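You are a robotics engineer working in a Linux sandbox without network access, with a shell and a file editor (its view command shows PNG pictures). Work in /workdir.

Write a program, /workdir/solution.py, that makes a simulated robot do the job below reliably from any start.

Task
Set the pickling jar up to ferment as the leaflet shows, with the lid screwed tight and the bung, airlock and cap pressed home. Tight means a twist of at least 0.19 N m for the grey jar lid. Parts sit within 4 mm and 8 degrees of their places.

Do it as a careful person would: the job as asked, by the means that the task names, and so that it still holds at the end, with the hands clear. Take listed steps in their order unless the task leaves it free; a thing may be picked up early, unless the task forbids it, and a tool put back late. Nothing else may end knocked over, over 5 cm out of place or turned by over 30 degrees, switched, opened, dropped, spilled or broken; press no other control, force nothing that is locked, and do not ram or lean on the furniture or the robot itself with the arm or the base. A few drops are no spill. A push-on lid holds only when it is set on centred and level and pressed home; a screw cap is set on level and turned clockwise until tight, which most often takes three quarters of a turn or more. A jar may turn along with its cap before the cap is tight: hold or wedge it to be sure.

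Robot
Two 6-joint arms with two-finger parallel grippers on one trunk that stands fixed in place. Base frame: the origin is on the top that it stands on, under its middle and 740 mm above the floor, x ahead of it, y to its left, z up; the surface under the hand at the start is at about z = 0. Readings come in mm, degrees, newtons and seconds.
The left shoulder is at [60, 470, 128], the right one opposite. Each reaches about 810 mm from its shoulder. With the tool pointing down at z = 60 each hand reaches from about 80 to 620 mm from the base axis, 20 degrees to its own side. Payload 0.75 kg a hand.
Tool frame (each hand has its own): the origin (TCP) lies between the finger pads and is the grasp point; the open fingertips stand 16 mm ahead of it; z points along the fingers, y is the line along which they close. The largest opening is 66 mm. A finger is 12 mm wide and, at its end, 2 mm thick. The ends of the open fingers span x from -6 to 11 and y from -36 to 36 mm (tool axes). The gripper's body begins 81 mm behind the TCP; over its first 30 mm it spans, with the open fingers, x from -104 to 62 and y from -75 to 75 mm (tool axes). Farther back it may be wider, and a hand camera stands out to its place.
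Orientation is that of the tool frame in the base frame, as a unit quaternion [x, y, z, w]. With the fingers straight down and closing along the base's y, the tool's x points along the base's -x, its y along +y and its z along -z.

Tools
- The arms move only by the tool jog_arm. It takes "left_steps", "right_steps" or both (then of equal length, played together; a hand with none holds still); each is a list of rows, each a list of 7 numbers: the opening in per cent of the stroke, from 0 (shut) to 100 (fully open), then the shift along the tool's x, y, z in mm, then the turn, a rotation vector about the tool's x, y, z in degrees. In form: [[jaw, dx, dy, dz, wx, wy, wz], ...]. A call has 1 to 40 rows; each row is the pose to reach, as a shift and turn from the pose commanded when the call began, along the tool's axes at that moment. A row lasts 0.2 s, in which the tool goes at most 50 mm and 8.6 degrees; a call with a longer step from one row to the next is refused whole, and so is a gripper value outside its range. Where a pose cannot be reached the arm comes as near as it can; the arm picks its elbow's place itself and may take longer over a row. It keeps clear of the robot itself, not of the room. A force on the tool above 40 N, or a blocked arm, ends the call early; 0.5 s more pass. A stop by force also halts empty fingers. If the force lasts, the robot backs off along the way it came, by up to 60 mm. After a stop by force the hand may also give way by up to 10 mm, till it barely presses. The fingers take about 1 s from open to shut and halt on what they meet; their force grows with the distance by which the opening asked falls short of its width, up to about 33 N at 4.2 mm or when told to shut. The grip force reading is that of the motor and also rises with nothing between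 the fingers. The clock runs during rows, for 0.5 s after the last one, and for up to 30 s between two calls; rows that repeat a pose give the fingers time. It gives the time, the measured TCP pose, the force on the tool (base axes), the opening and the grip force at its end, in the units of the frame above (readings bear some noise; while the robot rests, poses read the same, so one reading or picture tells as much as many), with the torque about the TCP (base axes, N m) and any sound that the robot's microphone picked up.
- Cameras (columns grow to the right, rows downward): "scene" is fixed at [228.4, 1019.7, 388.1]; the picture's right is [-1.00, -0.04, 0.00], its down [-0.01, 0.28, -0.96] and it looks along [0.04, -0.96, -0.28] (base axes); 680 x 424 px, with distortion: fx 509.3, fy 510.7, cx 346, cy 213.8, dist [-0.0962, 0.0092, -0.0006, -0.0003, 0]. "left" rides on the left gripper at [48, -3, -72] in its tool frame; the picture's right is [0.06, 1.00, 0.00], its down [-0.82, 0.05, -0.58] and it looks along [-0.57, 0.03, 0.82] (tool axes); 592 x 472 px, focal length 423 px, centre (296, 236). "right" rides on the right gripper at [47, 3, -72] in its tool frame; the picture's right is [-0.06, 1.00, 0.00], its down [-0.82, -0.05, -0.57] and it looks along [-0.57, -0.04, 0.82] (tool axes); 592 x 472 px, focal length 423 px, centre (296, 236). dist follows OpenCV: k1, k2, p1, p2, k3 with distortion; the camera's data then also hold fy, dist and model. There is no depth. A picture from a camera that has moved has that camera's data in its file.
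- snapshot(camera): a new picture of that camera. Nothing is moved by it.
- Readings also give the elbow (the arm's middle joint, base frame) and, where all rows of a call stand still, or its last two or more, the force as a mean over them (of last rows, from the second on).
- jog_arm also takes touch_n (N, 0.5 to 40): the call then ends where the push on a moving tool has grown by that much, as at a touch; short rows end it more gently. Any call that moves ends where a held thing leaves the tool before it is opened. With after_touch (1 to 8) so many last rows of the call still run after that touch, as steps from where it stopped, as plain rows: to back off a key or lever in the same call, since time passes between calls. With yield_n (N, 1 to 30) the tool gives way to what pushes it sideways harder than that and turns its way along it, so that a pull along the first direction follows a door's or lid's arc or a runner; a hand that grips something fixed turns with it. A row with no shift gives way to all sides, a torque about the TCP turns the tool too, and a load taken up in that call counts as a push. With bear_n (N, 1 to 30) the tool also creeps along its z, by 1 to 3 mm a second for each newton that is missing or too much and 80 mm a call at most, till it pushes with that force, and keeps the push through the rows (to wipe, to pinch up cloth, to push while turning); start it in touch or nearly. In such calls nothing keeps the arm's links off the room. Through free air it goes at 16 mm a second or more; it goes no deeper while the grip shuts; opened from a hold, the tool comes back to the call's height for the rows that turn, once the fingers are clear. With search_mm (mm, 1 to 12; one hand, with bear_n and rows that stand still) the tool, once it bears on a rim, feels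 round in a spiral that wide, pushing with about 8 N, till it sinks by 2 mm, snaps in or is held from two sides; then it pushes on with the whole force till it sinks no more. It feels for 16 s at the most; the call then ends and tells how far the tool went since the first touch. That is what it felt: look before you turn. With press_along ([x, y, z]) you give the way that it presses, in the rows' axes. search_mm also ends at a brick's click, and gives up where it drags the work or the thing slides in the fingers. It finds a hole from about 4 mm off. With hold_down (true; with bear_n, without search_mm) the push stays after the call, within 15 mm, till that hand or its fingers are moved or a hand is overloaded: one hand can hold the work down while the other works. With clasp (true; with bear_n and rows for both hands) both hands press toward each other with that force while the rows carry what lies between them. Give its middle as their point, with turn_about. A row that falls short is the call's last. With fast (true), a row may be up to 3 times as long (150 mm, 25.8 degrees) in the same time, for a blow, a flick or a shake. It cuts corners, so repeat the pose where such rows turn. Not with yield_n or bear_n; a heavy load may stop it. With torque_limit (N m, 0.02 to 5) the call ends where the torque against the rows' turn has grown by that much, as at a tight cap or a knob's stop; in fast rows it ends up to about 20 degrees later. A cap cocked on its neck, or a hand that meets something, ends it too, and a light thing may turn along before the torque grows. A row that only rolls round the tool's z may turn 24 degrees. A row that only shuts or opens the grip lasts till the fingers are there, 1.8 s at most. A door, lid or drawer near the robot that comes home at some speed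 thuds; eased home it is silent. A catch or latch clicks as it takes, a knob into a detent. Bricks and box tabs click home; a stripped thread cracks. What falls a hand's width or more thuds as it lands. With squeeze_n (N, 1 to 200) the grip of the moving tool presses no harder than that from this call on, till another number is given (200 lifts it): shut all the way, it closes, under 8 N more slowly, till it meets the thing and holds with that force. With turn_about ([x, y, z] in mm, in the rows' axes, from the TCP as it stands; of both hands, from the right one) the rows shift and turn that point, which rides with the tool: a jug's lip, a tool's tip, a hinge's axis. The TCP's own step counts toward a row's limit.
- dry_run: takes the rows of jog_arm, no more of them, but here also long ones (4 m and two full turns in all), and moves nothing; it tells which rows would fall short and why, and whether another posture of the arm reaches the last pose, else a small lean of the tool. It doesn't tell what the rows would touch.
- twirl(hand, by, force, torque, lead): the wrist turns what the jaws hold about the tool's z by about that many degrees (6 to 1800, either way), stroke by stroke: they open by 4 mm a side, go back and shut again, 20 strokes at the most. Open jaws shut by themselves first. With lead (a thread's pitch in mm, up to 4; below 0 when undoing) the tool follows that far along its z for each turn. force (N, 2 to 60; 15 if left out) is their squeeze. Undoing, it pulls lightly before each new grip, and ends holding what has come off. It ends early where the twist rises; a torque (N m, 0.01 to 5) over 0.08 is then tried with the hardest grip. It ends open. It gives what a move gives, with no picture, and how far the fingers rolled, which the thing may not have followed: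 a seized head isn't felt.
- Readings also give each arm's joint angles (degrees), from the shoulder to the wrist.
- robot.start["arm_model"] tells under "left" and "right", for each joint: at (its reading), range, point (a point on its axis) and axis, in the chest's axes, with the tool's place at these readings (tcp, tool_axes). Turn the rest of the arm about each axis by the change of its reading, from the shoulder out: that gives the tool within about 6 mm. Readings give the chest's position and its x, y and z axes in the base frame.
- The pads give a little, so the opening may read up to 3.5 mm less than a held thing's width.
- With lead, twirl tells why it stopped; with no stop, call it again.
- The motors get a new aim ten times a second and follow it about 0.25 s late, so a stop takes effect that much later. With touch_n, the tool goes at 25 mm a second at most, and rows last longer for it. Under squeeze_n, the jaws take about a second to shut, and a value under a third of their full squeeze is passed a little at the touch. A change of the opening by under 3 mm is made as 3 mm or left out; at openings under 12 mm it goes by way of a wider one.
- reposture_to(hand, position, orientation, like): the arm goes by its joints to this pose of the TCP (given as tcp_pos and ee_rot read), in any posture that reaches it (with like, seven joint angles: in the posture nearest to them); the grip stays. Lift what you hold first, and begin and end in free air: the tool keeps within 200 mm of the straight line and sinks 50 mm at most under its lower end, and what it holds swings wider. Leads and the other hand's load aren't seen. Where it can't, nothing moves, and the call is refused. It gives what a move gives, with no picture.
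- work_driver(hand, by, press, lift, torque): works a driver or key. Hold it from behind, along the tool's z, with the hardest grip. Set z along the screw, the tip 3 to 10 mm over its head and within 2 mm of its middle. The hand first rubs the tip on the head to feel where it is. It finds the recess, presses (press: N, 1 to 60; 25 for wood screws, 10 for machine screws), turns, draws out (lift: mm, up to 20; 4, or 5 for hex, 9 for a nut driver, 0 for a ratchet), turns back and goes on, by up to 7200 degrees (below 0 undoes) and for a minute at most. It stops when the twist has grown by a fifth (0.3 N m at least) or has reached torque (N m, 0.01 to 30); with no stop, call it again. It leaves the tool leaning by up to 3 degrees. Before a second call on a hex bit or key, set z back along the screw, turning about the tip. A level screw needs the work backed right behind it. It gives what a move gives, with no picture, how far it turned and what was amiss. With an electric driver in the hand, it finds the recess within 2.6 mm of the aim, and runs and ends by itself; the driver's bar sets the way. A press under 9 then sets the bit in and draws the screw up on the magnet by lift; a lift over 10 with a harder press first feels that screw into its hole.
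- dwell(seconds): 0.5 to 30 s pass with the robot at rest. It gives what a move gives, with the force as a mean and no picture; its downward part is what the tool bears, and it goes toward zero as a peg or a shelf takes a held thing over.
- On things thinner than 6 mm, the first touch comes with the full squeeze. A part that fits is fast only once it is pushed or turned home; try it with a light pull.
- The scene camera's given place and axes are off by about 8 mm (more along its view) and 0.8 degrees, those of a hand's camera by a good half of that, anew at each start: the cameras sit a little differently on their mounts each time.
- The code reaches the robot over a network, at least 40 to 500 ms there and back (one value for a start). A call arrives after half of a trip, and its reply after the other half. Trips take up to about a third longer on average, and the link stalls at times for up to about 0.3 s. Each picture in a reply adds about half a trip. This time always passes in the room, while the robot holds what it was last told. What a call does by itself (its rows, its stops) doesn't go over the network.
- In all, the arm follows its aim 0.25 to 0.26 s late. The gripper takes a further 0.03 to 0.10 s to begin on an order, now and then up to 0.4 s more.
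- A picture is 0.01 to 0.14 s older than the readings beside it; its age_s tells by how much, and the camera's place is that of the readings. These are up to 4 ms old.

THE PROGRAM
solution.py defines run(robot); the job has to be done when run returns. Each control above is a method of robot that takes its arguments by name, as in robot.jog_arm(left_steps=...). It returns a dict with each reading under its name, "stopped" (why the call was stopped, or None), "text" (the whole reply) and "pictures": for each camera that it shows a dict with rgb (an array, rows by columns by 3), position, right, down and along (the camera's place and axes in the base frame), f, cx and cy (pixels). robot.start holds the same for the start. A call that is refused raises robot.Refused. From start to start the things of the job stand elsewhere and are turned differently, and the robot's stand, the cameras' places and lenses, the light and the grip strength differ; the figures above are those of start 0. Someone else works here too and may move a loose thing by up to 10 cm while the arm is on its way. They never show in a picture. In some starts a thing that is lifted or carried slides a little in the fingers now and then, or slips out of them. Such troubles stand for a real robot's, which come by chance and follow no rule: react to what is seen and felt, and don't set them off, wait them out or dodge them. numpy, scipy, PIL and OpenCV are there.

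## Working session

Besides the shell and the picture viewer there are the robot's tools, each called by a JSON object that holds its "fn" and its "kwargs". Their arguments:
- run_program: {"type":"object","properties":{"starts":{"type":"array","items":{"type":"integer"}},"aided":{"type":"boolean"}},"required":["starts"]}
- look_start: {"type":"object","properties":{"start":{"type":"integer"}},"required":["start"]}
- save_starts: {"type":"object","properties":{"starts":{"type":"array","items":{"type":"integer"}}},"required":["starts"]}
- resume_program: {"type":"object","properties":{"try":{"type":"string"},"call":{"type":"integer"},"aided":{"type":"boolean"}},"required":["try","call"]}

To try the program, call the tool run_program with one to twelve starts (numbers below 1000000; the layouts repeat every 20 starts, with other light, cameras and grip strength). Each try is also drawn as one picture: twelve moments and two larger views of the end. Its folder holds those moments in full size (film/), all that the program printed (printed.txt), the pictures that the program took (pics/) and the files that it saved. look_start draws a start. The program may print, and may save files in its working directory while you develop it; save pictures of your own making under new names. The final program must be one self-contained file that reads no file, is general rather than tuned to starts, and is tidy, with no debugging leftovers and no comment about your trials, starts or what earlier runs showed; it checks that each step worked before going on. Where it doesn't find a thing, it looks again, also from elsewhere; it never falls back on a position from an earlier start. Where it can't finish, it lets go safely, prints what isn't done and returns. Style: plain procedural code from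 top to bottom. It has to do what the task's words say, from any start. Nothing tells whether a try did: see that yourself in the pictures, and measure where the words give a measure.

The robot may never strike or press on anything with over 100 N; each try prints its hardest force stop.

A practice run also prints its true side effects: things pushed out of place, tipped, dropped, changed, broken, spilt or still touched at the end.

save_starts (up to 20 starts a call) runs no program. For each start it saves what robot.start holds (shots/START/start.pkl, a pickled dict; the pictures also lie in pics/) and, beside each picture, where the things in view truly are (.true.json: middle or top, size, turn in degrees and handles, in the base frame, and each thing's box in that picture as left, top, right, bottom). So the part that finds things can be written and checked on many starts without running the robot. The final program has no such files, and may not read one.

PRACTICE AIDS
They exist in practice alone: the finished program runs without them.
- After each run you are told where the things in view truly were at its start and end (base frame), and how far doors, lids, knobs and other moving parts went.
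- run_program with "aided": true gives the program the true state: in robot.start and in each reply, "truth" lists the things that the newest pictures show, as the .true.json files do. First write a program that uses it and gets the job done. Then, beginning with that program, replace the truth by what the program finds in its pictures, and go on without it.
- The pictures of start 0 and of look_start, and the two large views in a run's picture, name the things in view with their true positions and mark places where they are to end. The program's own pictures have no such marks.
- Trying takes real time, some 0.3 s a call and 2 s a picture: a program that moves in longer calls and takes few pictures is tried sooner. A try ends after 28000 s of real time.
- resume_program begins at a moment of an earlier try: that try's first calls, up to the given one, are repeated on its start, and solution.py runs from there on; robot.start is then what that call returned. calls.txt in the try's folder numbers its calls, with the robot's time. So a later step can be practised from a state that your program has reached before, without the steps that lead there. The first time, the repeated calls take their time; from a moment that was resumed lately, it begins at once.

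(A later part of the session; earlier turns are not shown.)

```bash
cd /workdir && cat src/i_job.py
```

```text
# ------------------------------------------------------------------- the job

# The leaflet's steps: what each part is centred on, and the height of its base where it
# enters, where the fingers leave it and where it ends.
STEPS = {
    "plate": ("jar", 126, 88, 88),
    "first weight": ("plate", 124, 104, 92),
    "second weight": ("plate", 124, 107, 107),
    "lid": ("jar", 126, 116, 110),
    "collar": ("lid", 160, 130, 130),
    "bung": ("lid", 160, 149, 148),
    "airlock": ("bung", 172, 156, 155),
    "float": ("airlock", 229, 214, 191.5),
    "cap": ("airlock", 229, 219, 217.7),
}
DROPPED_IN = ("first weight", "float")
HIDE_THE_JAR = ("plate", "lid", "airlock")

# Where the fingertips press a part home: above its base, ahead of the TCP, and how far apart.
PRESS = {"bung": ([24], 16, 19), "airlock": ([67], 16, 0), "cap": ([16.3], 16, 0)}
THREAD_PITCH = 4.0
THREAD_TURN = 360 * (STEPS["lid"][2] - STEPS["lid"][3]) / THREAD_PITCH
TIGHT = 0.42    # N m at the wrist: about twice what is asked, since friction is part of the reading

# Where to try a part's entry, in mm ahead of and beside its place as the camera looks.
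NUDGES = [(0, 0), (0, 0), (-2.5, 0), (2.5, 0), (0, 2), (0, -2), (-5, 0), (5, 0)]

thread = {}     # how far the lid has been turned


def on_jar(name, height):
    """The part as it stands on the jar with its base at this height."""
    kind = KIND[name]
    return new_thing(kind, [*things[STEPS[name][0]]["at"][:2], height + TALL[kind] / 2], UP, 0.8)


def locate_jar():
    """Find the jar afresh, and centre all that is fitted on it."""
    def carry_along():
        for name in fitted:
            things[name] = dict(things[name], at=np.r_[things["jar"]["at"][:2], things[name]["at"][2]])

    if not find_again("jar", things["jar"]["at"] if "jar" in things else np.array([300.0, 0.0, 0.0])):
        raise Trouble("the jar is nowhere to be seen")
    foot = base_of(things["jar"])
    for turn in (55, -55):
        carry_along()
        look_from(*best_view(HANDS, foot, 330, outward(foot) + turn, 10), ["jar"])
    carry_along()


def study_jar(hand, yaw, tilt):
    """Look at the jar from two sides, so that this hand knows just where it is."""
    target, distance = (things[fitted[-1]]["at"], 190) if "lid" in fitted else (things["jar"]["at"] - 35 * UP, 290)
    seen, stack = set(), {"jar", *fitted}
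    for turn in (55, -55):
        seen |= set(look_from(*best_view([hand], target, distance, yaw + turn, tilt), stack)["seen"])
    if not seen & stack:
        locate_jar()
        raise Trouble("the jar was not where it had been")


def put_on_jar(name, plan):
    """Bring the held part into its place."""
    hand, frame = plan["hand"], tool_frame(plan["put"], plan["tilt"])
    _, entry, release, end = STEPS[name]
    nudge, seen, stack = np.zeros(3), set(), {"jar", *fitted}

    def posture(height):
        return holding_posture(hand, base_of(on_jar(name, height)) + nudge, UP, frame)

    travel(hand, posture(entry + 25))
    for ahead, beside in NUDGES:
        nudge = spin(2, plan["put"]) @ [ahead, beside, 0]
        check_grip(hand)
        seen |= set(look(hand)["seen"])
        slide(hand, posture(entry + 6), 0.3)
        check_grip(hand)
        seen |= set(look(hand)["seen"])
        if not seen & stack and "jar" not in look(OTHER[hand], ["jar"])["seen"]:
            raise Trouble("the jar is not in sight")
        trim(hand, posture(entry + 5), base_of(held[hand]), (0.6, 2.5, 0.8))
        state(hand, 'after trim')  #DEV
        seat = [release] if name in DROPPED_IN else [release + 2, release - 0.5, release - 2.5]
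        lower(hand, posture, [entry - 4, *seat])
        check_grip(hand)
        state(hand, 'down')  #DEV
        if base_of(in_world(hand, joints(hand), held[hand]))[2] < release + 4.5:
            break
        slide(hand, posture(entry + 14), 0.3)
    else:
        raise Trouble(f"the {name} does not go in")
    let_go(hand)
    things[name] = on_jar(name, end if name in DROPPED_IN else release)
    fitted.append(name)


def seated(name, hand=None):
    """Whether the topmost part sits where it should: as this hand sees it now, or else from elsewhere."""
    part = things[name]
    for turn in ([None] if hand else []) + [60, -60, 0]:
        if turn is None:
            picture = look(hand)
        else:
            picture = look_from(*best_view(HANDS, part["at"], 180, outward(part["at"]) + turn, -20), fitted)
        fit = picture["seen"].get(name)
        if fit and size((fit["at"] - things[STEPS[name][0]]["at"])[:2]) < 4.5 and abs(fit["at"][2] - part["level"][0]) < 5:
            colour = SHAPES[part["kind"]][0]
            share = match_colour(picture, fit, 2, unobstructed(picture, fit, in_front(part)))[0]
            note('   seated', name, share, fit['support'], fit['at'] - part['at'])  #DEV
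            if colour in ("pale", "grey", "clear") or share > 0.2:
                return True
    return False


def check_seated(name, hand):
    if not seated(name, hand):
        raise Trouble(f"the {name} is not seen in its place")


def press_home(name):
    """Press on a part with the fingertips until it snaps in."""
    (height,), depth, width = PRESS[name]
    hand, yaw, tilt = plan_touch(name, PRESS[name])
    tip = np.array([4.5 * np.clip(tilt / 10, -1, 1), 0, depth])
    note('press', hand, yaw, tilt)  #DEV

    def posture(above):
        frame = tool_frame(yaw, tilt)
        return joints_for(hand, base_of(things[name]) + (height + above) * UP - frame @ tip, frame)

    make_room(hand)
    travel(hand, posture(40))
    check_seated(name, hand)
    if heard("snap"):
        return
    travel(hand, posture(40))
    set_jaw(hand, width, squeeze_n=200)
    slide(hand, posture(6), 0.4)
    trim(hand, posture(5), tip, (0.7, 2.5, 1.0))
    if lower(hand, posture, (0, -2, -4, -6)):
        for _ in range(12):
            sunk = tool_pose(hand, joints(hand))[0][2] - tool_pose(hand, posture(0))[0][2]
            stopped = bear(hand, np.array([posture(sunk)] * 3), tip, load(hand) + 10)
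            note('    bear', sunk, link['reply'][hand + '_contact_force'], stopped, sounds[-1])  #DEV
            if stopped or heard("snap") or sunk < -14:
                break
        relax(hand)
    lift(hand, 55)
    set_jaw(hand, FULL_OPENING)
    if not heard("snap"):
        raise Trouble(f"the {name} has not snapped in")
    things[name] = on_jar(name, STEPS[name][3])
    check_seated(name, hand)


def turn_lid(hand, tilt, yaw, last):
    """Turn the gripped lid clockwise from one yaw toward another, pushing down and following where it goes.

    Tells the yaw that it has come to, and whether the lid is tight.
    """
    _, depth, width = GRIP["lid"]
    centre, twist, strained = np.array([0, 0, depth]), 0.0, 0.0
    while yaw > last and abs(opening(hand) - width) < 5:
        step = min(4 if twist > 0.16 else 8 if abs(tilt) > 10 else 16, yaw - last)
        place, frame = tool_pose(hand, joints(hand))
        turns = np.linspace(0, step, 3)
        frames = tool_frame(yaw - turns, tilt)
        places = place + frame @ centre - frames @ centre - np.outer(turns / 360 * THREAD_PITCH, UP)
        force = 10 + 25 * max(twist, 0) + max(thread["turned"] - THREAD_TURN - 50, 0) / 8
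        if bear(hand, joints_for(hand, places, frames), centre, min(force, 26)):
            break
        twist = link["reply"][hand + "_ft_torque"][2]
        yaw, strained = yaw - step, strained + step if twist > 0.7 * TIGHT else 0
        thread["turned"] += step
        note('    turn', thread['turned'], 'twist', twist, 'at', place + frame @ centre - things['lid']['at'], link['reply'][hand + '_contact_force'], sounds[-1])  #DEV
        if twist > 1.5 * TIGHT or thread["turned"] > 0.75 * THREAD_TURN and (twist > TIGHT or strained > 40):
            return yaw, True
    return yaw, False


def screw_down():
    """Screw the lid down, stroke by stroke, until it is tight."""
    (height,), depth, _ = GRIP["lid"]
    hand, tilt, first, last = plan_strokes()
    note('screw', hand, tilt, first, last)  #DEV

    def posture(yaw, above=0):
        return joints_for(hand, *grip_pose(things["lid"], height + above, depth, yaw, tilt))

    def hover():
        return raised(hand, posture(first), nominal_pose(hand, posture(first, 45))[0][2])

    make_room(hand)
    travel(hand, hover())
    check_seated("lid", hand)
    travel(hand, hover())
    for _ in range(int(2 * THREAD_TURN / (first - last)) + 2):
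        slide(hand, posture(first), 0.4)
        if "lid" not in look(hand, ["lid"])["seen"]:
            raise Trouble("the lid is not between the fingers")
        trim(hand, posture(first), np.array([0, 0, depth]), (0.7, 1.5, 0.7))
        set_jaw(hand, 0, squeeze_n=200)
        yaw, tight = turn_lid(hand, tilt, first, last)
        relax(hand)
        set_jaw(hand, FULL_OPENING)
        sunk = min(thread["turned"], THREAD_TURN) / 360 * THREAD_PITCH
        things["lid"] = new_thing("lid", np.r_[things["lid"]["at"][:2], on_jar("lid", STEPS["lid"][2] - sunk)["at"][2]], UP, 0.8)
        if tight:
            lift(hand, 70)
            thread["tight"] = True
            return check_seated("lid", hand)
        follow({hand: posture(np.linspace(yaw, first, 30), 5)})
    raise Trouble("the lid does not get tight")


def move_part(name):
    """Take a part to the jar, or to a spot from where it can be taken there."""
    _, entry, release, _ = STEPS[name]
    if lying(things[name]):
        study_lying(name)
    plan = plan_move(name, on_jar(name, release), entry - release + 25)
    note('plan', name, *(v if k != 'spot' or v is None else (v['at'], v['axis']) for k, v in plan.items()))  #DEV
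    hand, spot = plan["hand"], plan["spot"]
    if spot:
        pick_up(name, plan)
        return set_down(hand, spot, grip_pose(spot, 0, 0, plan["put"], plan["tilt"])[1])
    if name in HIDE_THE_JAR or abs(plan["tilt"]) > 35:
        study_jar(hand, plan["put"], plan["tilt"])
    pick_up(name, plan)
    sounds.clear()
    if name == "lid":
        thread.update(turned=0, tight=False)
    put_on_jar(name, plan)
    if name != "lid" and name not in PRESS:
        check_seated(name, hand)


def free_hands():
    """Put aside what the hands still hold, and lift them clear."""
    for hand in HANDS:
        if hand in held and not holds(hand):
            del held[hand]
        if hand not in held and jaw[hand] < FULL_OPENING:
            set_jaw(hand, opening(hand) + 12)
        if clearance(hand, joints(hand), opening(hand), held.get(hand)) < 25:
            lift(hand, 60)
        if hand in held:
            put_aside(hand)


def found_on_jar(name):
    """Whether a part that has gone out of sight sits in its place after all."""
    locate_jar()
    if name not in fitted:
        things[name] = on_jar(name, STEPS[name][3 if name in DROPPED_IN else 2])
        fitted.append(name)
    if not seated(name):
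        del things[fitted.pop()]
    return name in fitted


def track_down(name, near):
    """Find out where a part is: first where it was lost, then everywhere."""
    if name not in fitted:
        things.pop(name, None)
    over_jar = name in fitted or near[2] > 100 and size((near - things["jar"]["at"])[:2]) < 130
    return over_jar and found_on_jar(name) or find_again(name, near) or found_on_jar(name)


def fit_part(name):
    """Do one step of the leaflet, taking stock and starting afresh whenever something goes wrong."""
    setbacks.clear()
    near, misses = None if name in things else base_of(things["jar"]), 0
    for _ in range(12):
        try:
            if near is not None:
                free_hands()
                if not track_down(name, near):
                    misses += 1
                    if misses == 2:
                        break
                    raise Trouble(f"the {name} is nowhere to be seen")
                near = None
            if name not in fitted:
                move_part(name)
            if name == "lid" and name in fitted and not thread["tight"]:
                screw_down()
            if name in PRESS and name in fitted:
                press_home(name)
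            if name in fitted:
                return
        except Trouble as trouble:
            print(f"{name}: {trouble}")
            note('TROUBLE', trouble)  #DEV
            hand = max(HANDS, key=lambda h: size(joints(h) - rest_posture(h)))
            setbacks.append((hand, joints(hand)))
            if near is None:
                near = things[name]["at"] if name in things else tool_pose(hand, joints(hand))[0]
    raise Trouble(f"the {name} could not be fitted")


def start_up(robot):
    link.update(robot=robot, reply=robot.start)
    for store in (things, sightings, leaflet, held, fitted, sounds, setbacks):
        store.clear()
    thread.update(turned=0, tight=False)
    for hand in HANDS:
        errors[hand], mount[hand] = np.zeros(len(ERROR_SPREAD)), CAMERA_PLACE[hand]
        aim[hand], jaw[hand], drag[hand] = joints(hand), FULL_OPENING, np.zeros((2, 6))


def run(robot):
    start_up(robot)
    todo = list(STEPS)
    try:
        survey()
        if "jar" not in things:
            locate_jar()
        while todo:
            fit_part(todo[0])
            report(todo[0])  #DEV
            todo.pop(0)
    except Trouble as trouble:
        print(f"Stopped, as {trouble}.")
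    try:
        free_hands()
        for hand in HANDS:
            make_room(hand)
    except Trouble as trouble:
        print(f"The hands are not back at rest, as {trouble}.")
    print("Not done: " + ", ".join(todo) if todo else "The fermenter is set up.")
```

{"fn": "run_program", "kwargs": {"starts": [60,62,66,67,74,61,63,65,68,70], "aided": true}}

```text
start 60: the program ran to its end; ended at 561 s after 370 calls; force stops 0; side effects: none; picture: runs/015_start60/film.png
truly, at the start (base frame, mm): pickling jar middle [193.0, -58.0, 63.0], turned -125.0 degrees; white press plate middle [176.0, 158.0, 18.0], turned 108.0 degrees; stoneware weight middle [184.0, 353.0, 8.0], turned 118.0 degrees; stoneware weight middle [385.0, 418.0, 8.0], turned 0.0 degrees; green batch collar middle [406.0, 259.0, 8.0], turned -139.0 degrees; blue float middle [359.0, 82.0, 17.0], turned -22.0 degrees; grey jar lid middle [514.0, -74.0, 25.0], turned -166.0 degrees; orange rubber bung middle [367.0, -273.0, 12.0], turned -130.0 degrees; clear airlock middle [307.0, 20.0, 18.0], turned -46.0 degrees; red airlock cap middle [265.0, -244.0, 8.0], turned -18.0 degrees; leaflet middle [630.0, 323.0, 133.0], turned -94.0 degrees
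truly, at the end (base frame, mm): pickling jar middle [193.0, -59.0, 63.0], turned -125.0 degrees; white press plate middle [193.0, -60.0, 106.0], turned 108.0 degrees; stoneware weight middle [193.0, -59.0, 100.0], turned -76.0 degrees; green batch collar middle [193.0, -59.0, 138.0], turned 176.0 degrees; blue float middle [193.0, -58.0, 209.0], turned -4.0 degrees; grey jar lid middle [193.0, -59.0, 135.0], turned 43.0 degrees; orange rubber bung middle [193.0, -59.0, 161.0], turned -82.0 degrees; clear airlock middle [193.0, -59.0, 192.0], turned 36.0 degrees; red airlock cap middle [193.0, -59.0, 226.0], turned 12.0 degrees; leaflet middle [630.0, 323.0, 133.0], turned -94.0 degrees
The fermenter is set up.
1391s real, cpu 40

start 62: the program ran to its end; ended at 735 s after 384 calls; force stops 0; side effects: none; picture: runs/015_start62/film.png
truly, at the start (base frame, mm): pickling jar middle [309.0, 3.0, 63.0], turned 105.0 degrees; white press plate middle [110.0, 148.0, 18.0], turned 64.0 degrees; stoneware weight middle [348.0, 422.0, 8.0], turned -38.0 degrees; stoneware weight middle [265.0, 414.0, 8.0], turned 63.0 degrees; green batch collar middle [280.0, 213.0, 8.0], turned 98.0 degrees; blue float middle [194.0, -37.0, 17.0], turned 109.0 degrees; grey jar lid middle [484.0, -5.0, 25.0], turned 27.0 degrees; orange rubber bung middle [363.0, -166.0, 12.0], turned 74.0 degrees; clear airlock middle [505.0, 191.0, 18.0], turned 160.0 degrees; red airlock cap middle [369.0, 135.0, 8.0], turned -105.0 degrees; leaflet middle [538.0, 473.0, 133.0], turned -103.0 degrees
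truly, at the end (base frame, mm): pickling jar middle [309.0, 3.0, 63.0], turned 104.0 degrees; white press plate middle [309.0, 2.0, 106.0], turned 79.0 degrees; stoneware weight middle [309.0, 1.0, 115.0], turned -128.0 degrees; stoneware weight middle [309.0, 3.0, 100.0], turned 19.0 degrees; green batch collar middle [308.0, 4.0, 138.0], turned 99.0 degrees; blue float middle [194.0, -37.0, 17.0], turned 109.0 degrees; grey jar lid middle [309.0, 3.0, 135.0], turned -162.0 degrees; orange rubber bung middle [143.0, -281.0, 14.0], turned 42.0 degrees; clear airlock middle [505.0, 191.0, 18.0], turned 160.0 degrees; red airlock cap middle [369.0, 135.0, 8.0], turned -105.0 degrees; leaflet middle [538.0, 473.0, 133.0], turned -103.0 degrees
bung: the part is not in the fingers
bung: the part is not in the fingers
bung: the part is not in the fingers
bung: the part is not in the fingers
bung: the part is not in the fingers
bung: the part is not in the fingers
bung: the part is not in the fingers
bung: the part is not in the fingers
bung: the part is not in the fingers
bung: the part is not in the fingers
bung: the part is not in the fingers
Stopped, as the bung could not be fitted.
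Not done: bung, airlock, float, cap
1740s real, cpu 113

start 66: the program ran to its end; ended at 1020 s after 613 calls; force stops 0; side effects: none; picture: runs/015_start66/film.png
truly, at the start (base frame, mm): pickling jar middle [584.0, -113.0, 63.0], turned -121.0 degrees; white press plate middle [218.0, 232.0, 18.0], turned -155.0 degrees; stoneware weight middle [493.0, 87.0, 8.0], turned 7.0 degrees; stoneware weight middle [450.0, 222.0, 8.0], turned -130.0 degrees; green batch collar middle [349.0, 125.0, 8.0], turned -56.0 degrees; blue float middle [329.0, -92.0, 17.0], turned 94.0 degrees; grey jar lid middle [154.0, -117.0, 25.0], turned -161.0 degrees; orange rubber bung middle [275.0, -167.0, 12.0], turned 49.0 degrees; clear airlock middle [244.0, 85.0, 18.0], turned -33.0 degrees; red airlock cap middle [375.0, -16.0, 8.0], turned 42.0 degrees; leaflet middle [611.0, 357.0, 133.0], turned -90.0 degrees
truly, at the end (base frame, mm): pickling jar middle [546.0, -318.0, 58.0], turned -155.0 degrees; white press plate middle [520.0, -280.0, 53.0], turned -144.0 degrees; stoneware weight middle [514.0, -272.0, 52.0], turned 39.0 degrees; stoneware weight middle [523.0, -286.0, 52.0], turned -142.0 degrees; green batch collar middle [349.0, 125.0, 8.0], turned -56.0 degrees; blue float middle [329.0, -92.0, 17.0], turned 94.0 degrees; grey jar lid middle [504.0, -259.0, 56.0], turned 36.0 degrees; orange rubber bung middle [275.0, -167.0, 12.0], turned 49.0 degrees; clear airlock middle [244.0, 85.0, 18.0], turned -33.0 degrees; red airlock cap middle [375.0, -16.0, 8.0], turned 42.0 degrees; leaflet middle [611.0, 357.0, 133.0], turned -90.0 degrees
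lid: the lid is not between the fingers
lid: the lid is not between the fingers
lid: the lid is not between the fingers
lid: the lid is not between the fingers
lid: the lid is not between the fingers
lid: the lid is not between the fingers
lid: the lid is not between the fingers
lid: the lid is not between the fingers
lid: the lid is not between the fingers
lid: the lid is not between the fingers
lid: the lid is not between the fingers
lid: the lid is not seen in its place
Stopped, as the lid could not be fitted.
Not done: lid, collar, bung, airlock, float, cap
2770s real, cpu 53

start 67: the program ran to its end; ended at 594 s after 371 calls; force stops 1, the hardest at 40 N; side effects: none; picture: runs/015_start67/film.png
truly, at the start (base frame, mm): pickling jar middle [266.0, -40.0, 63.0], turned -19.0 degrees; white press plate middle [218.0, 137.0, 18.0], turned -23.0 degrees; stoneware weight middle [172.0, 243.0, 8.0], turned 28.0 degrees; stoneware weight middle [363.0, 386.0, 8.0], turned 120.0 degrees; green batch collar middle [339.0, 271.0, 8.0], turned 146.0 degrees; blue float middle [183.0, -316.0, 17.0], turned 101.0 degrees; grey jar lid middle [152.0, -214.0, 25.0], turned 31.0 degrees; orange rubber bung middle [491.0, -233.0, 12.0], turned 114.0 degrees; clear airlock middle [512.0, 52.0, 18.0], turned -56.0 degrees; red airlock cap middle [452.0, -38.0, 8.0], turned 81.0 degrees; leaflet middle [547.0, 343.0, 133.0], turned -84.0 degrees
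truly, at the end (base frame, mm): pickling jar middle [265.0, -41.0, 63.0], turned -19.0 degrees; white press plate middle [267.0, -42.0, 106.0], turned -22.0 degrees; stoneware weight middle [267.0, -41.0, 100.0], turned 75.0 degrees; green batch collar middle [266.0, -41.0, 138.0], turned 161.0 degrees; blue float middle [264.0, -41.0, 209.0], turned 114.0 degrees; grey jar lid middle [265.0, -41.0, 135.0], turned -149.0 degrees; orange rubber bung middle [265.0, -41.0, 161.0], turned 143.0 degrees; clear airlock middle [265.0, -41.0, 192.0], turned 129.0 degrees; red airlock cap middle [265.0, -41.0, 226.0], turned 95.0 degrees; leaflet middle [547.0, 343.0, 133.0], turned -84.0 degrees
The fermenter is set up.
1473s real, cpu 42

start 74: the program ran to its end; ended at 767 s after 475 calls; force stops 0; side effects: none; picture: runs/015_start74/film.png
truly, at the start (base frame, mm): pickling jar middle [296.0, 101.0, 63.0], turned -159.0 degrees; white press plate middle [338.0, 379.0, 18.0], turned 152.0 degrees; stoneware weight middle [113.0, 207.0, 8.0], turned -41.0 degrees; stoneware weight middle [441.0, 265.0, 8.0], turned -53.0 degrees; green batch collar middle [151.0, 28.0, 8.0], turned -19.0 degrees; blue float middle [186.0, -297.0, 17.0], turned -39.0 degrees; grey jar lid middle [158.0, -175.0, 25.0], turned 31.0 degrees; orange rubber bung middle [470.0, 82.0, 12.0], turned 165.0 degrees; clear airlock middle [350.0, -29.0, 18.0], turned -22.0 degrees; red airlock cap middle [261.0, -71.0, 8.0], turned 1.0 degrees; leaflet middle [596.0, 350.0, 133.0], turned -88.0 degrees
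truly, at the end (base frame, mm): pickling jar middle [311.0, 158.0, 63.0], turned -159.0 degrees; white press plate middle [313.0, 157.0, 106.0], turned 131.0 degrees; stoneware weight middle [313.0, 157.0, 100.0], turned -84.0 degrees; green batch collar middle [312.0, 159.0, 138.0], turned 12.0 degrees; blue float middle [311.0, 159.0, 209.0], turned 4.0 degrees; grey jar lid middle [311.0, 158.0, 135.0], turned -135.0 degrees; orange rubber bung middle [311.0, 158.0, 161.0], turned 150.0 degrees; clear airlock middle [311.0, 158.0, 192.0], turned -113.0 degrees; red airlock cap middle [311.0, 158.0, 226.0], turned 15.0 degrees; leaflet middle [596.0, 350.0, 133.0], turned -88.0 degrees
plate: the plate does not go in
The fermenter is set up.
2012s real, cpu 55

start 61: the program ran to its end; ended at 1001 s after 499 calls; force stops 1, the hardest at 47 N; side effects: none; picture: runs/015_start61/film.png
truly, at the start (base frame, mm): pickling jar middle [166.0, -29.0, 63.0], turned 177.0 degrees; white press plate middle [261.0, 130.0, 18.0], turned 24.0 degrees; stoneware weight middle [64.0, 198.0, 8.0], turned -91.0 degrees; stoneware weight middle [203.0, 380.0, 8.0], turned -137.0 degrees; green batch collar middle [214.0, 248.0, 8.0], turned 164.0 degrees; blue float middle [77.0, -216.0, 17.0], turned 165.0 degrees; grey jar lid middle [367.0, 2.0, 25.0], turned -10.0 degrees; orange rubber bung middle [221.0, -300.0, 12.0], turned -77.0 degrees; clear airlock middle [212.0, -155.0, 18.0], turned -104.0 degrees; red airlock cap middle [469.0, -114.0, 8.0], turned -102.0 degrees; leaflet middle [559.0, 314.0, 133.0], turned -91.0 degrees
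truly, at the end (base frame, mm): pickling jar middle [252.0, 3.0, 63.0], turned 176.0 degrees; white press plate middle [251.0, 4.0, 106.0], turned 25.0 degrees; stoneware weight middle [250.0, 3.0, 100.0], turned -168.0 degrees; green batch collar middle [252.0, 4.0, 138.0], turned 149.0 degrees; blue float middle [250.0, 2.0, 209.0], turned -174.0 degrees; grey jar lid middle [252.0, 3.0, 135.0], turned 171.0 degrees; orange rubber bung middle [252.0, 3.0, 161.0], turned -62.0 degrees; clear airlock middle [252.0, 3.0, 192.0], turned 159.0 degrees; red airlock cap middle [252.0, 3.0, 226.0], turned -73.0 degrees; leaflet middle [559.0, 314.0, 133.0], turned -91.0 degrees
plate: the jar is not in sight
airlock: the airlock has not snapped in
airlock: the airlock has not snapped in
airlock: the airlock has not snapped in
The fermenter is set up.
2319s real, cpu 49

start 63: the program ran to its end; ended at 482 s after 295 calls; force stops 0; side effects: none; picture: runs/015_start63/film.png
truly, at the start (base frame, mm): pickling jar middle [141.0, -3.0, 63.0], turned -82.0 degrees; white press plate middle [198.0, 187.0, 18.0], turned 3.0 degrees; stoneware weight middle [494.0, 6.0, 8.0], turned 90.0 degrees; stoneware weight middle [327.0, 246.0, 8.0], turned 70.0 degrees; green batch collar middle [220.0, 382.0, 8.0], turned -68.0 degrees; blue float middle [241.0, -357.0, 17.0], turned 62.0 degrees; grey jar lid middle [326.0, -276.0, 25.0], turned -4.0 degrees; orange rubber bung middle [288.0, 72.0, 12.0], turned -175.0 degrees; clear airlock middle [200.0, -237.0, 18.0], turned 31.0 degrees; red airlock cap middle [346.0, 3.0, 8.0], turned -51.0 degrees; leaflet middle [574.0, 315.0, 133.0], turned -91.0 degrees
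truly, at the end (base frame, mm): pickling jar middle [141.0, -4.0, 63.0], turned -82.0 degrees; white press plate middle [139.0, -5.0, 106.0], turned -13.0 degrees; stoneware weight middle [139.0, -4.0, 100.0], turned 41.0 degrees; green batch collar middle [140.0, -3.0, 138.0], turned -131.0 degrees; grey jar lid middle [141.0, -4.0, 135.0], turned -154.0 degrees; orange rubber bung middle [301.0, 82.0, 12.0], turned 166.0 degrees; clear airlock middle [200.0, -237.0, 18.0], turned 31.0 degrees; red airlock cap middle [346.0, 3.0, 8.0], turned -51.0 degrees; leaflet middle [574.0, 315.0, 133.0], turned -91.0 degrees
bung: the part is not in the fingers
bung: the part is not in the fingers
bung: the part is not in the fingers
bung: the part is not in the fingers
bung: the bung is not where it was
bung: the part is not in the fingers
bung: the part is not in the fingers
bung: the bung is not where it was
bung: the bung is not where it was
bung: the bung is not where it was
bung: the bung is not where it was
bung: the bung is not where it was
Stopped, as the bung could not be fitted.
Not done: bung, airlock, float, cap
1105s real, cpu 42

start 65: the program ran to its end; ended at 576 s after 351 calls; force stops 0; side effects: none; picture: runs/015_start65/film.png
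truly, at the start (base frame, mm): pickling jar middle [162.0, -132.0, 63.0], turned -178.0 degrees; white press plate middle [237.0, 83.0, 18.0], turned -39.0 degrees; stoneware weight middle [271.0, 271.0, 8.0], turned 145.0 degrees; stoneware weight middle [31.0, 99.0, 8.0], turned 20.0 degrees; green batch collar middle [418.0, 185.0, 8.0], turned -72.0 degrees; blue float middle [305.0, -179.0, 17.0], turned 172.0 degrees; grey jar lid middle [396.0, -77.0, 25.0], turned 135.0 degrees; orange rubber bung middle [279.0, -101.0, 12.0], turned 68.0 degrees; clear airlock middle [123.0, 47.0, 18.0], turned -26.0 degrees; red airlock cap middle [408.0, 38.0, 8.0], turned -53.0 degrees; leaflet middle [597.0, 253.0, 133.0], turned -91.0 degrees
truly, at the end (base frame, mm): pickling jar middle [162.0, -132.0, 63.0], turned -178.0 degrees; white press plate middle [162.0, -132.0, 106.0], turned -39.0 degrees; green batch collar middle [162.0, -131.0, 138.0], turned -12.0 degrees; blue float middle [162.0, -133.0, 209.0], turned -161.0 degrees; grey jar lid middle [162.0, -132.0, 135.0], turned -30.0 degrees; orange rubber bung middle [162.0, -132.0, 161.0], turned 84.0 degrees; clear airlock middle [162.0, -132.0, 192.0], turned 167.0 degrees; red airlock cap middle [162.0, -132.0, 226.0], turned -36.0 degrees; leaflet middle [597.0, 253.0, 133.0], turned -91.0 degrees
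The fermenter is set up.
1450s real, cpu 41

start 68: the program ran to its end; ended at 399 s after 264 calls; force stops 0; side effects: none; picture: runs/015_start68/film.png
truly, at the start (base frame, mm): pickling jar middle [329.0, 168.0, 63.0], turned 155.0 degrees; white press plate middle [112.0, 155.0, 18.0], turned -106.0 degrees; stoneware weight middle [106.0, 290.0, 8.0], turned -62.0 degrees; stoneware weight middle [265.0, 352.0, 8.0], turned -149.0 degrees; green batch collar middle [279.0, -10.0, 8.0], turned -65.0 degrees; blue float middle [114.0, 64.0, 17.0], turned 36.0 degrees; grey jar lid middle [518.0, 48.0, 25.0], turned -137.0 degrees; orange rubber bung middle [454.0, -122.0, 12.0], turned -109.0 degrees; clear airlock middle [141.0, -246.0, 18.0], turned 25.0 degrees; red airlock cap middle [237.0, -177.0, 8.0], turned -24.0 degrees; leaflet middle [603.0, 407.0, 133.0], turned -91.0 degrees
truly, at the end (base frame, mm): pickling jar middle [329.0, 169.0, 63.0], turned 155.0 degrees; white press plate middle [330.0, 168.0, 106.0], turned -76.0 degrees; stoneware weight middle [331.0, 167.0, 115.0], turned -32.0 degrees; stoneware weight middle [329.0, 167.0, 100.0], turned -165.0 degrees; green batch collar middle [329.0, 168.0, 138.0], turned -50.0 degrees; blue float middle [114.0, 64.0, 17.0], turned 36.0 degrees; grey jar lid middle [329.0, 169.0, 135.0], turned 44.0 degrees; orange rubber bung middle [200.0, -6.0, 12.0], turned -97.0 degrees; clear airlock middle [141.0, -246.0, 18.0], turned 25.0 degrees; red airlock cap middle [237.0, -177.0, 8.0], turned -24.0 degrees; leaflet middle [603.0, 407.0, 133.0], turned -91.0 degrees
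bung: the part is not in the fingers
bung: the bung is not where it was
bung: the bung is not where it was
bung: the bung is not where it was
bung: the bung is not where it was
bung: the bung is not where it was
bung: the bung is not where it was
bung: the bung is not where it was
bung: the bung is not where it was
bung: the bung is not where it was
bung: the bung is not where it was
bung: the bung is not where it was
Stopped, as the bung could not be fitted.
Not done: bung, airlock, float, cap
1004s real, cpu 32

start 70: the program ran to its end; ended at 708 s after 342 calls; force stops 0; side effects: none; picture: runs/015_start70/film.png
truly, at the start (base frame, mm): pickling jar middle [102.0, -219.0, 63.0], turned -12.0 degrees; white press plate middle [248.0, -5.0, 18.0], turned 115.0 degrees; stoneware weight middle [375.0, 114.0, 8.0], turned 28.0 degrees; stoneware weight middle [462.0, 106.0, 8.0], turned 56.0 degrees; green batch collar middle [284.0, -206.0, 8.0], turned -116.0 degrees; blue float middle [298.0, -112.0, 17.0], turned -135.0 degrees; grey jar lid middle [498.0, -125.0, 25.0], turned 124.0 degrees; orange rubber bung middle [323.0, -279.0, 12.0], turned 3.0 degrees; clear airlock middle [491.0, -395.0, 18.0], turned 59.0 degrees; red airlock cap middle [502.0, -272.0, 8.0], turned 118.0 degrees; leaflet middle [642.0, 228.0, 133.0], turned -91.0 degrees
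truly, at the end (base frame, mm): pickling jar middle [102.0, -220.0, 63.0], turned -12.0 degrees; white press plate middle [102.0, -219.0, 106.0], turned 130.0 degrees; stoneware weight middle [102.0, -218.0, 100.0], turned 46.0 degrees; stoneware weight middle [103.0, -218.0, 115.0], turned 24.0 degrees; green batch collar middle [101.0, -220.0, 138.0], turned -85.0 degrees; blue float middle [298.0, -112.0, 17.0], turned -135.0 degrees; grey jar lid middle [102.0, -220.0, 135.0], turned -8.0 degrees; orange rubber bung middle [299.0, -304.0, 12.0], turned -93.0 degrees; clear airlock middle [491.0, -395.0, 18.0], turned 59.0 degrees; red airlock cap middle [502.0, -272.0, 8.0], turned 118.0 degrees
second weight: the second weight is not where it was
bung: the part is not in the fingers
bung: the part is not in the fingers
bung: the bung is not where it was
bung: the bung is not where it was
bung: the bung is not where it was
bung: the bung is not where it was
bung: the bung is not where it was
bung: the bung is not where it was
bung: the bung is not where it was
bung: the bung is not where it was
bung: the bung is not where it was
bung: the bung is not where it was
Stopped, as the bung could not be fitted.
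Not done: bung, airlock, float, cap
1550s real, cpu 59
```

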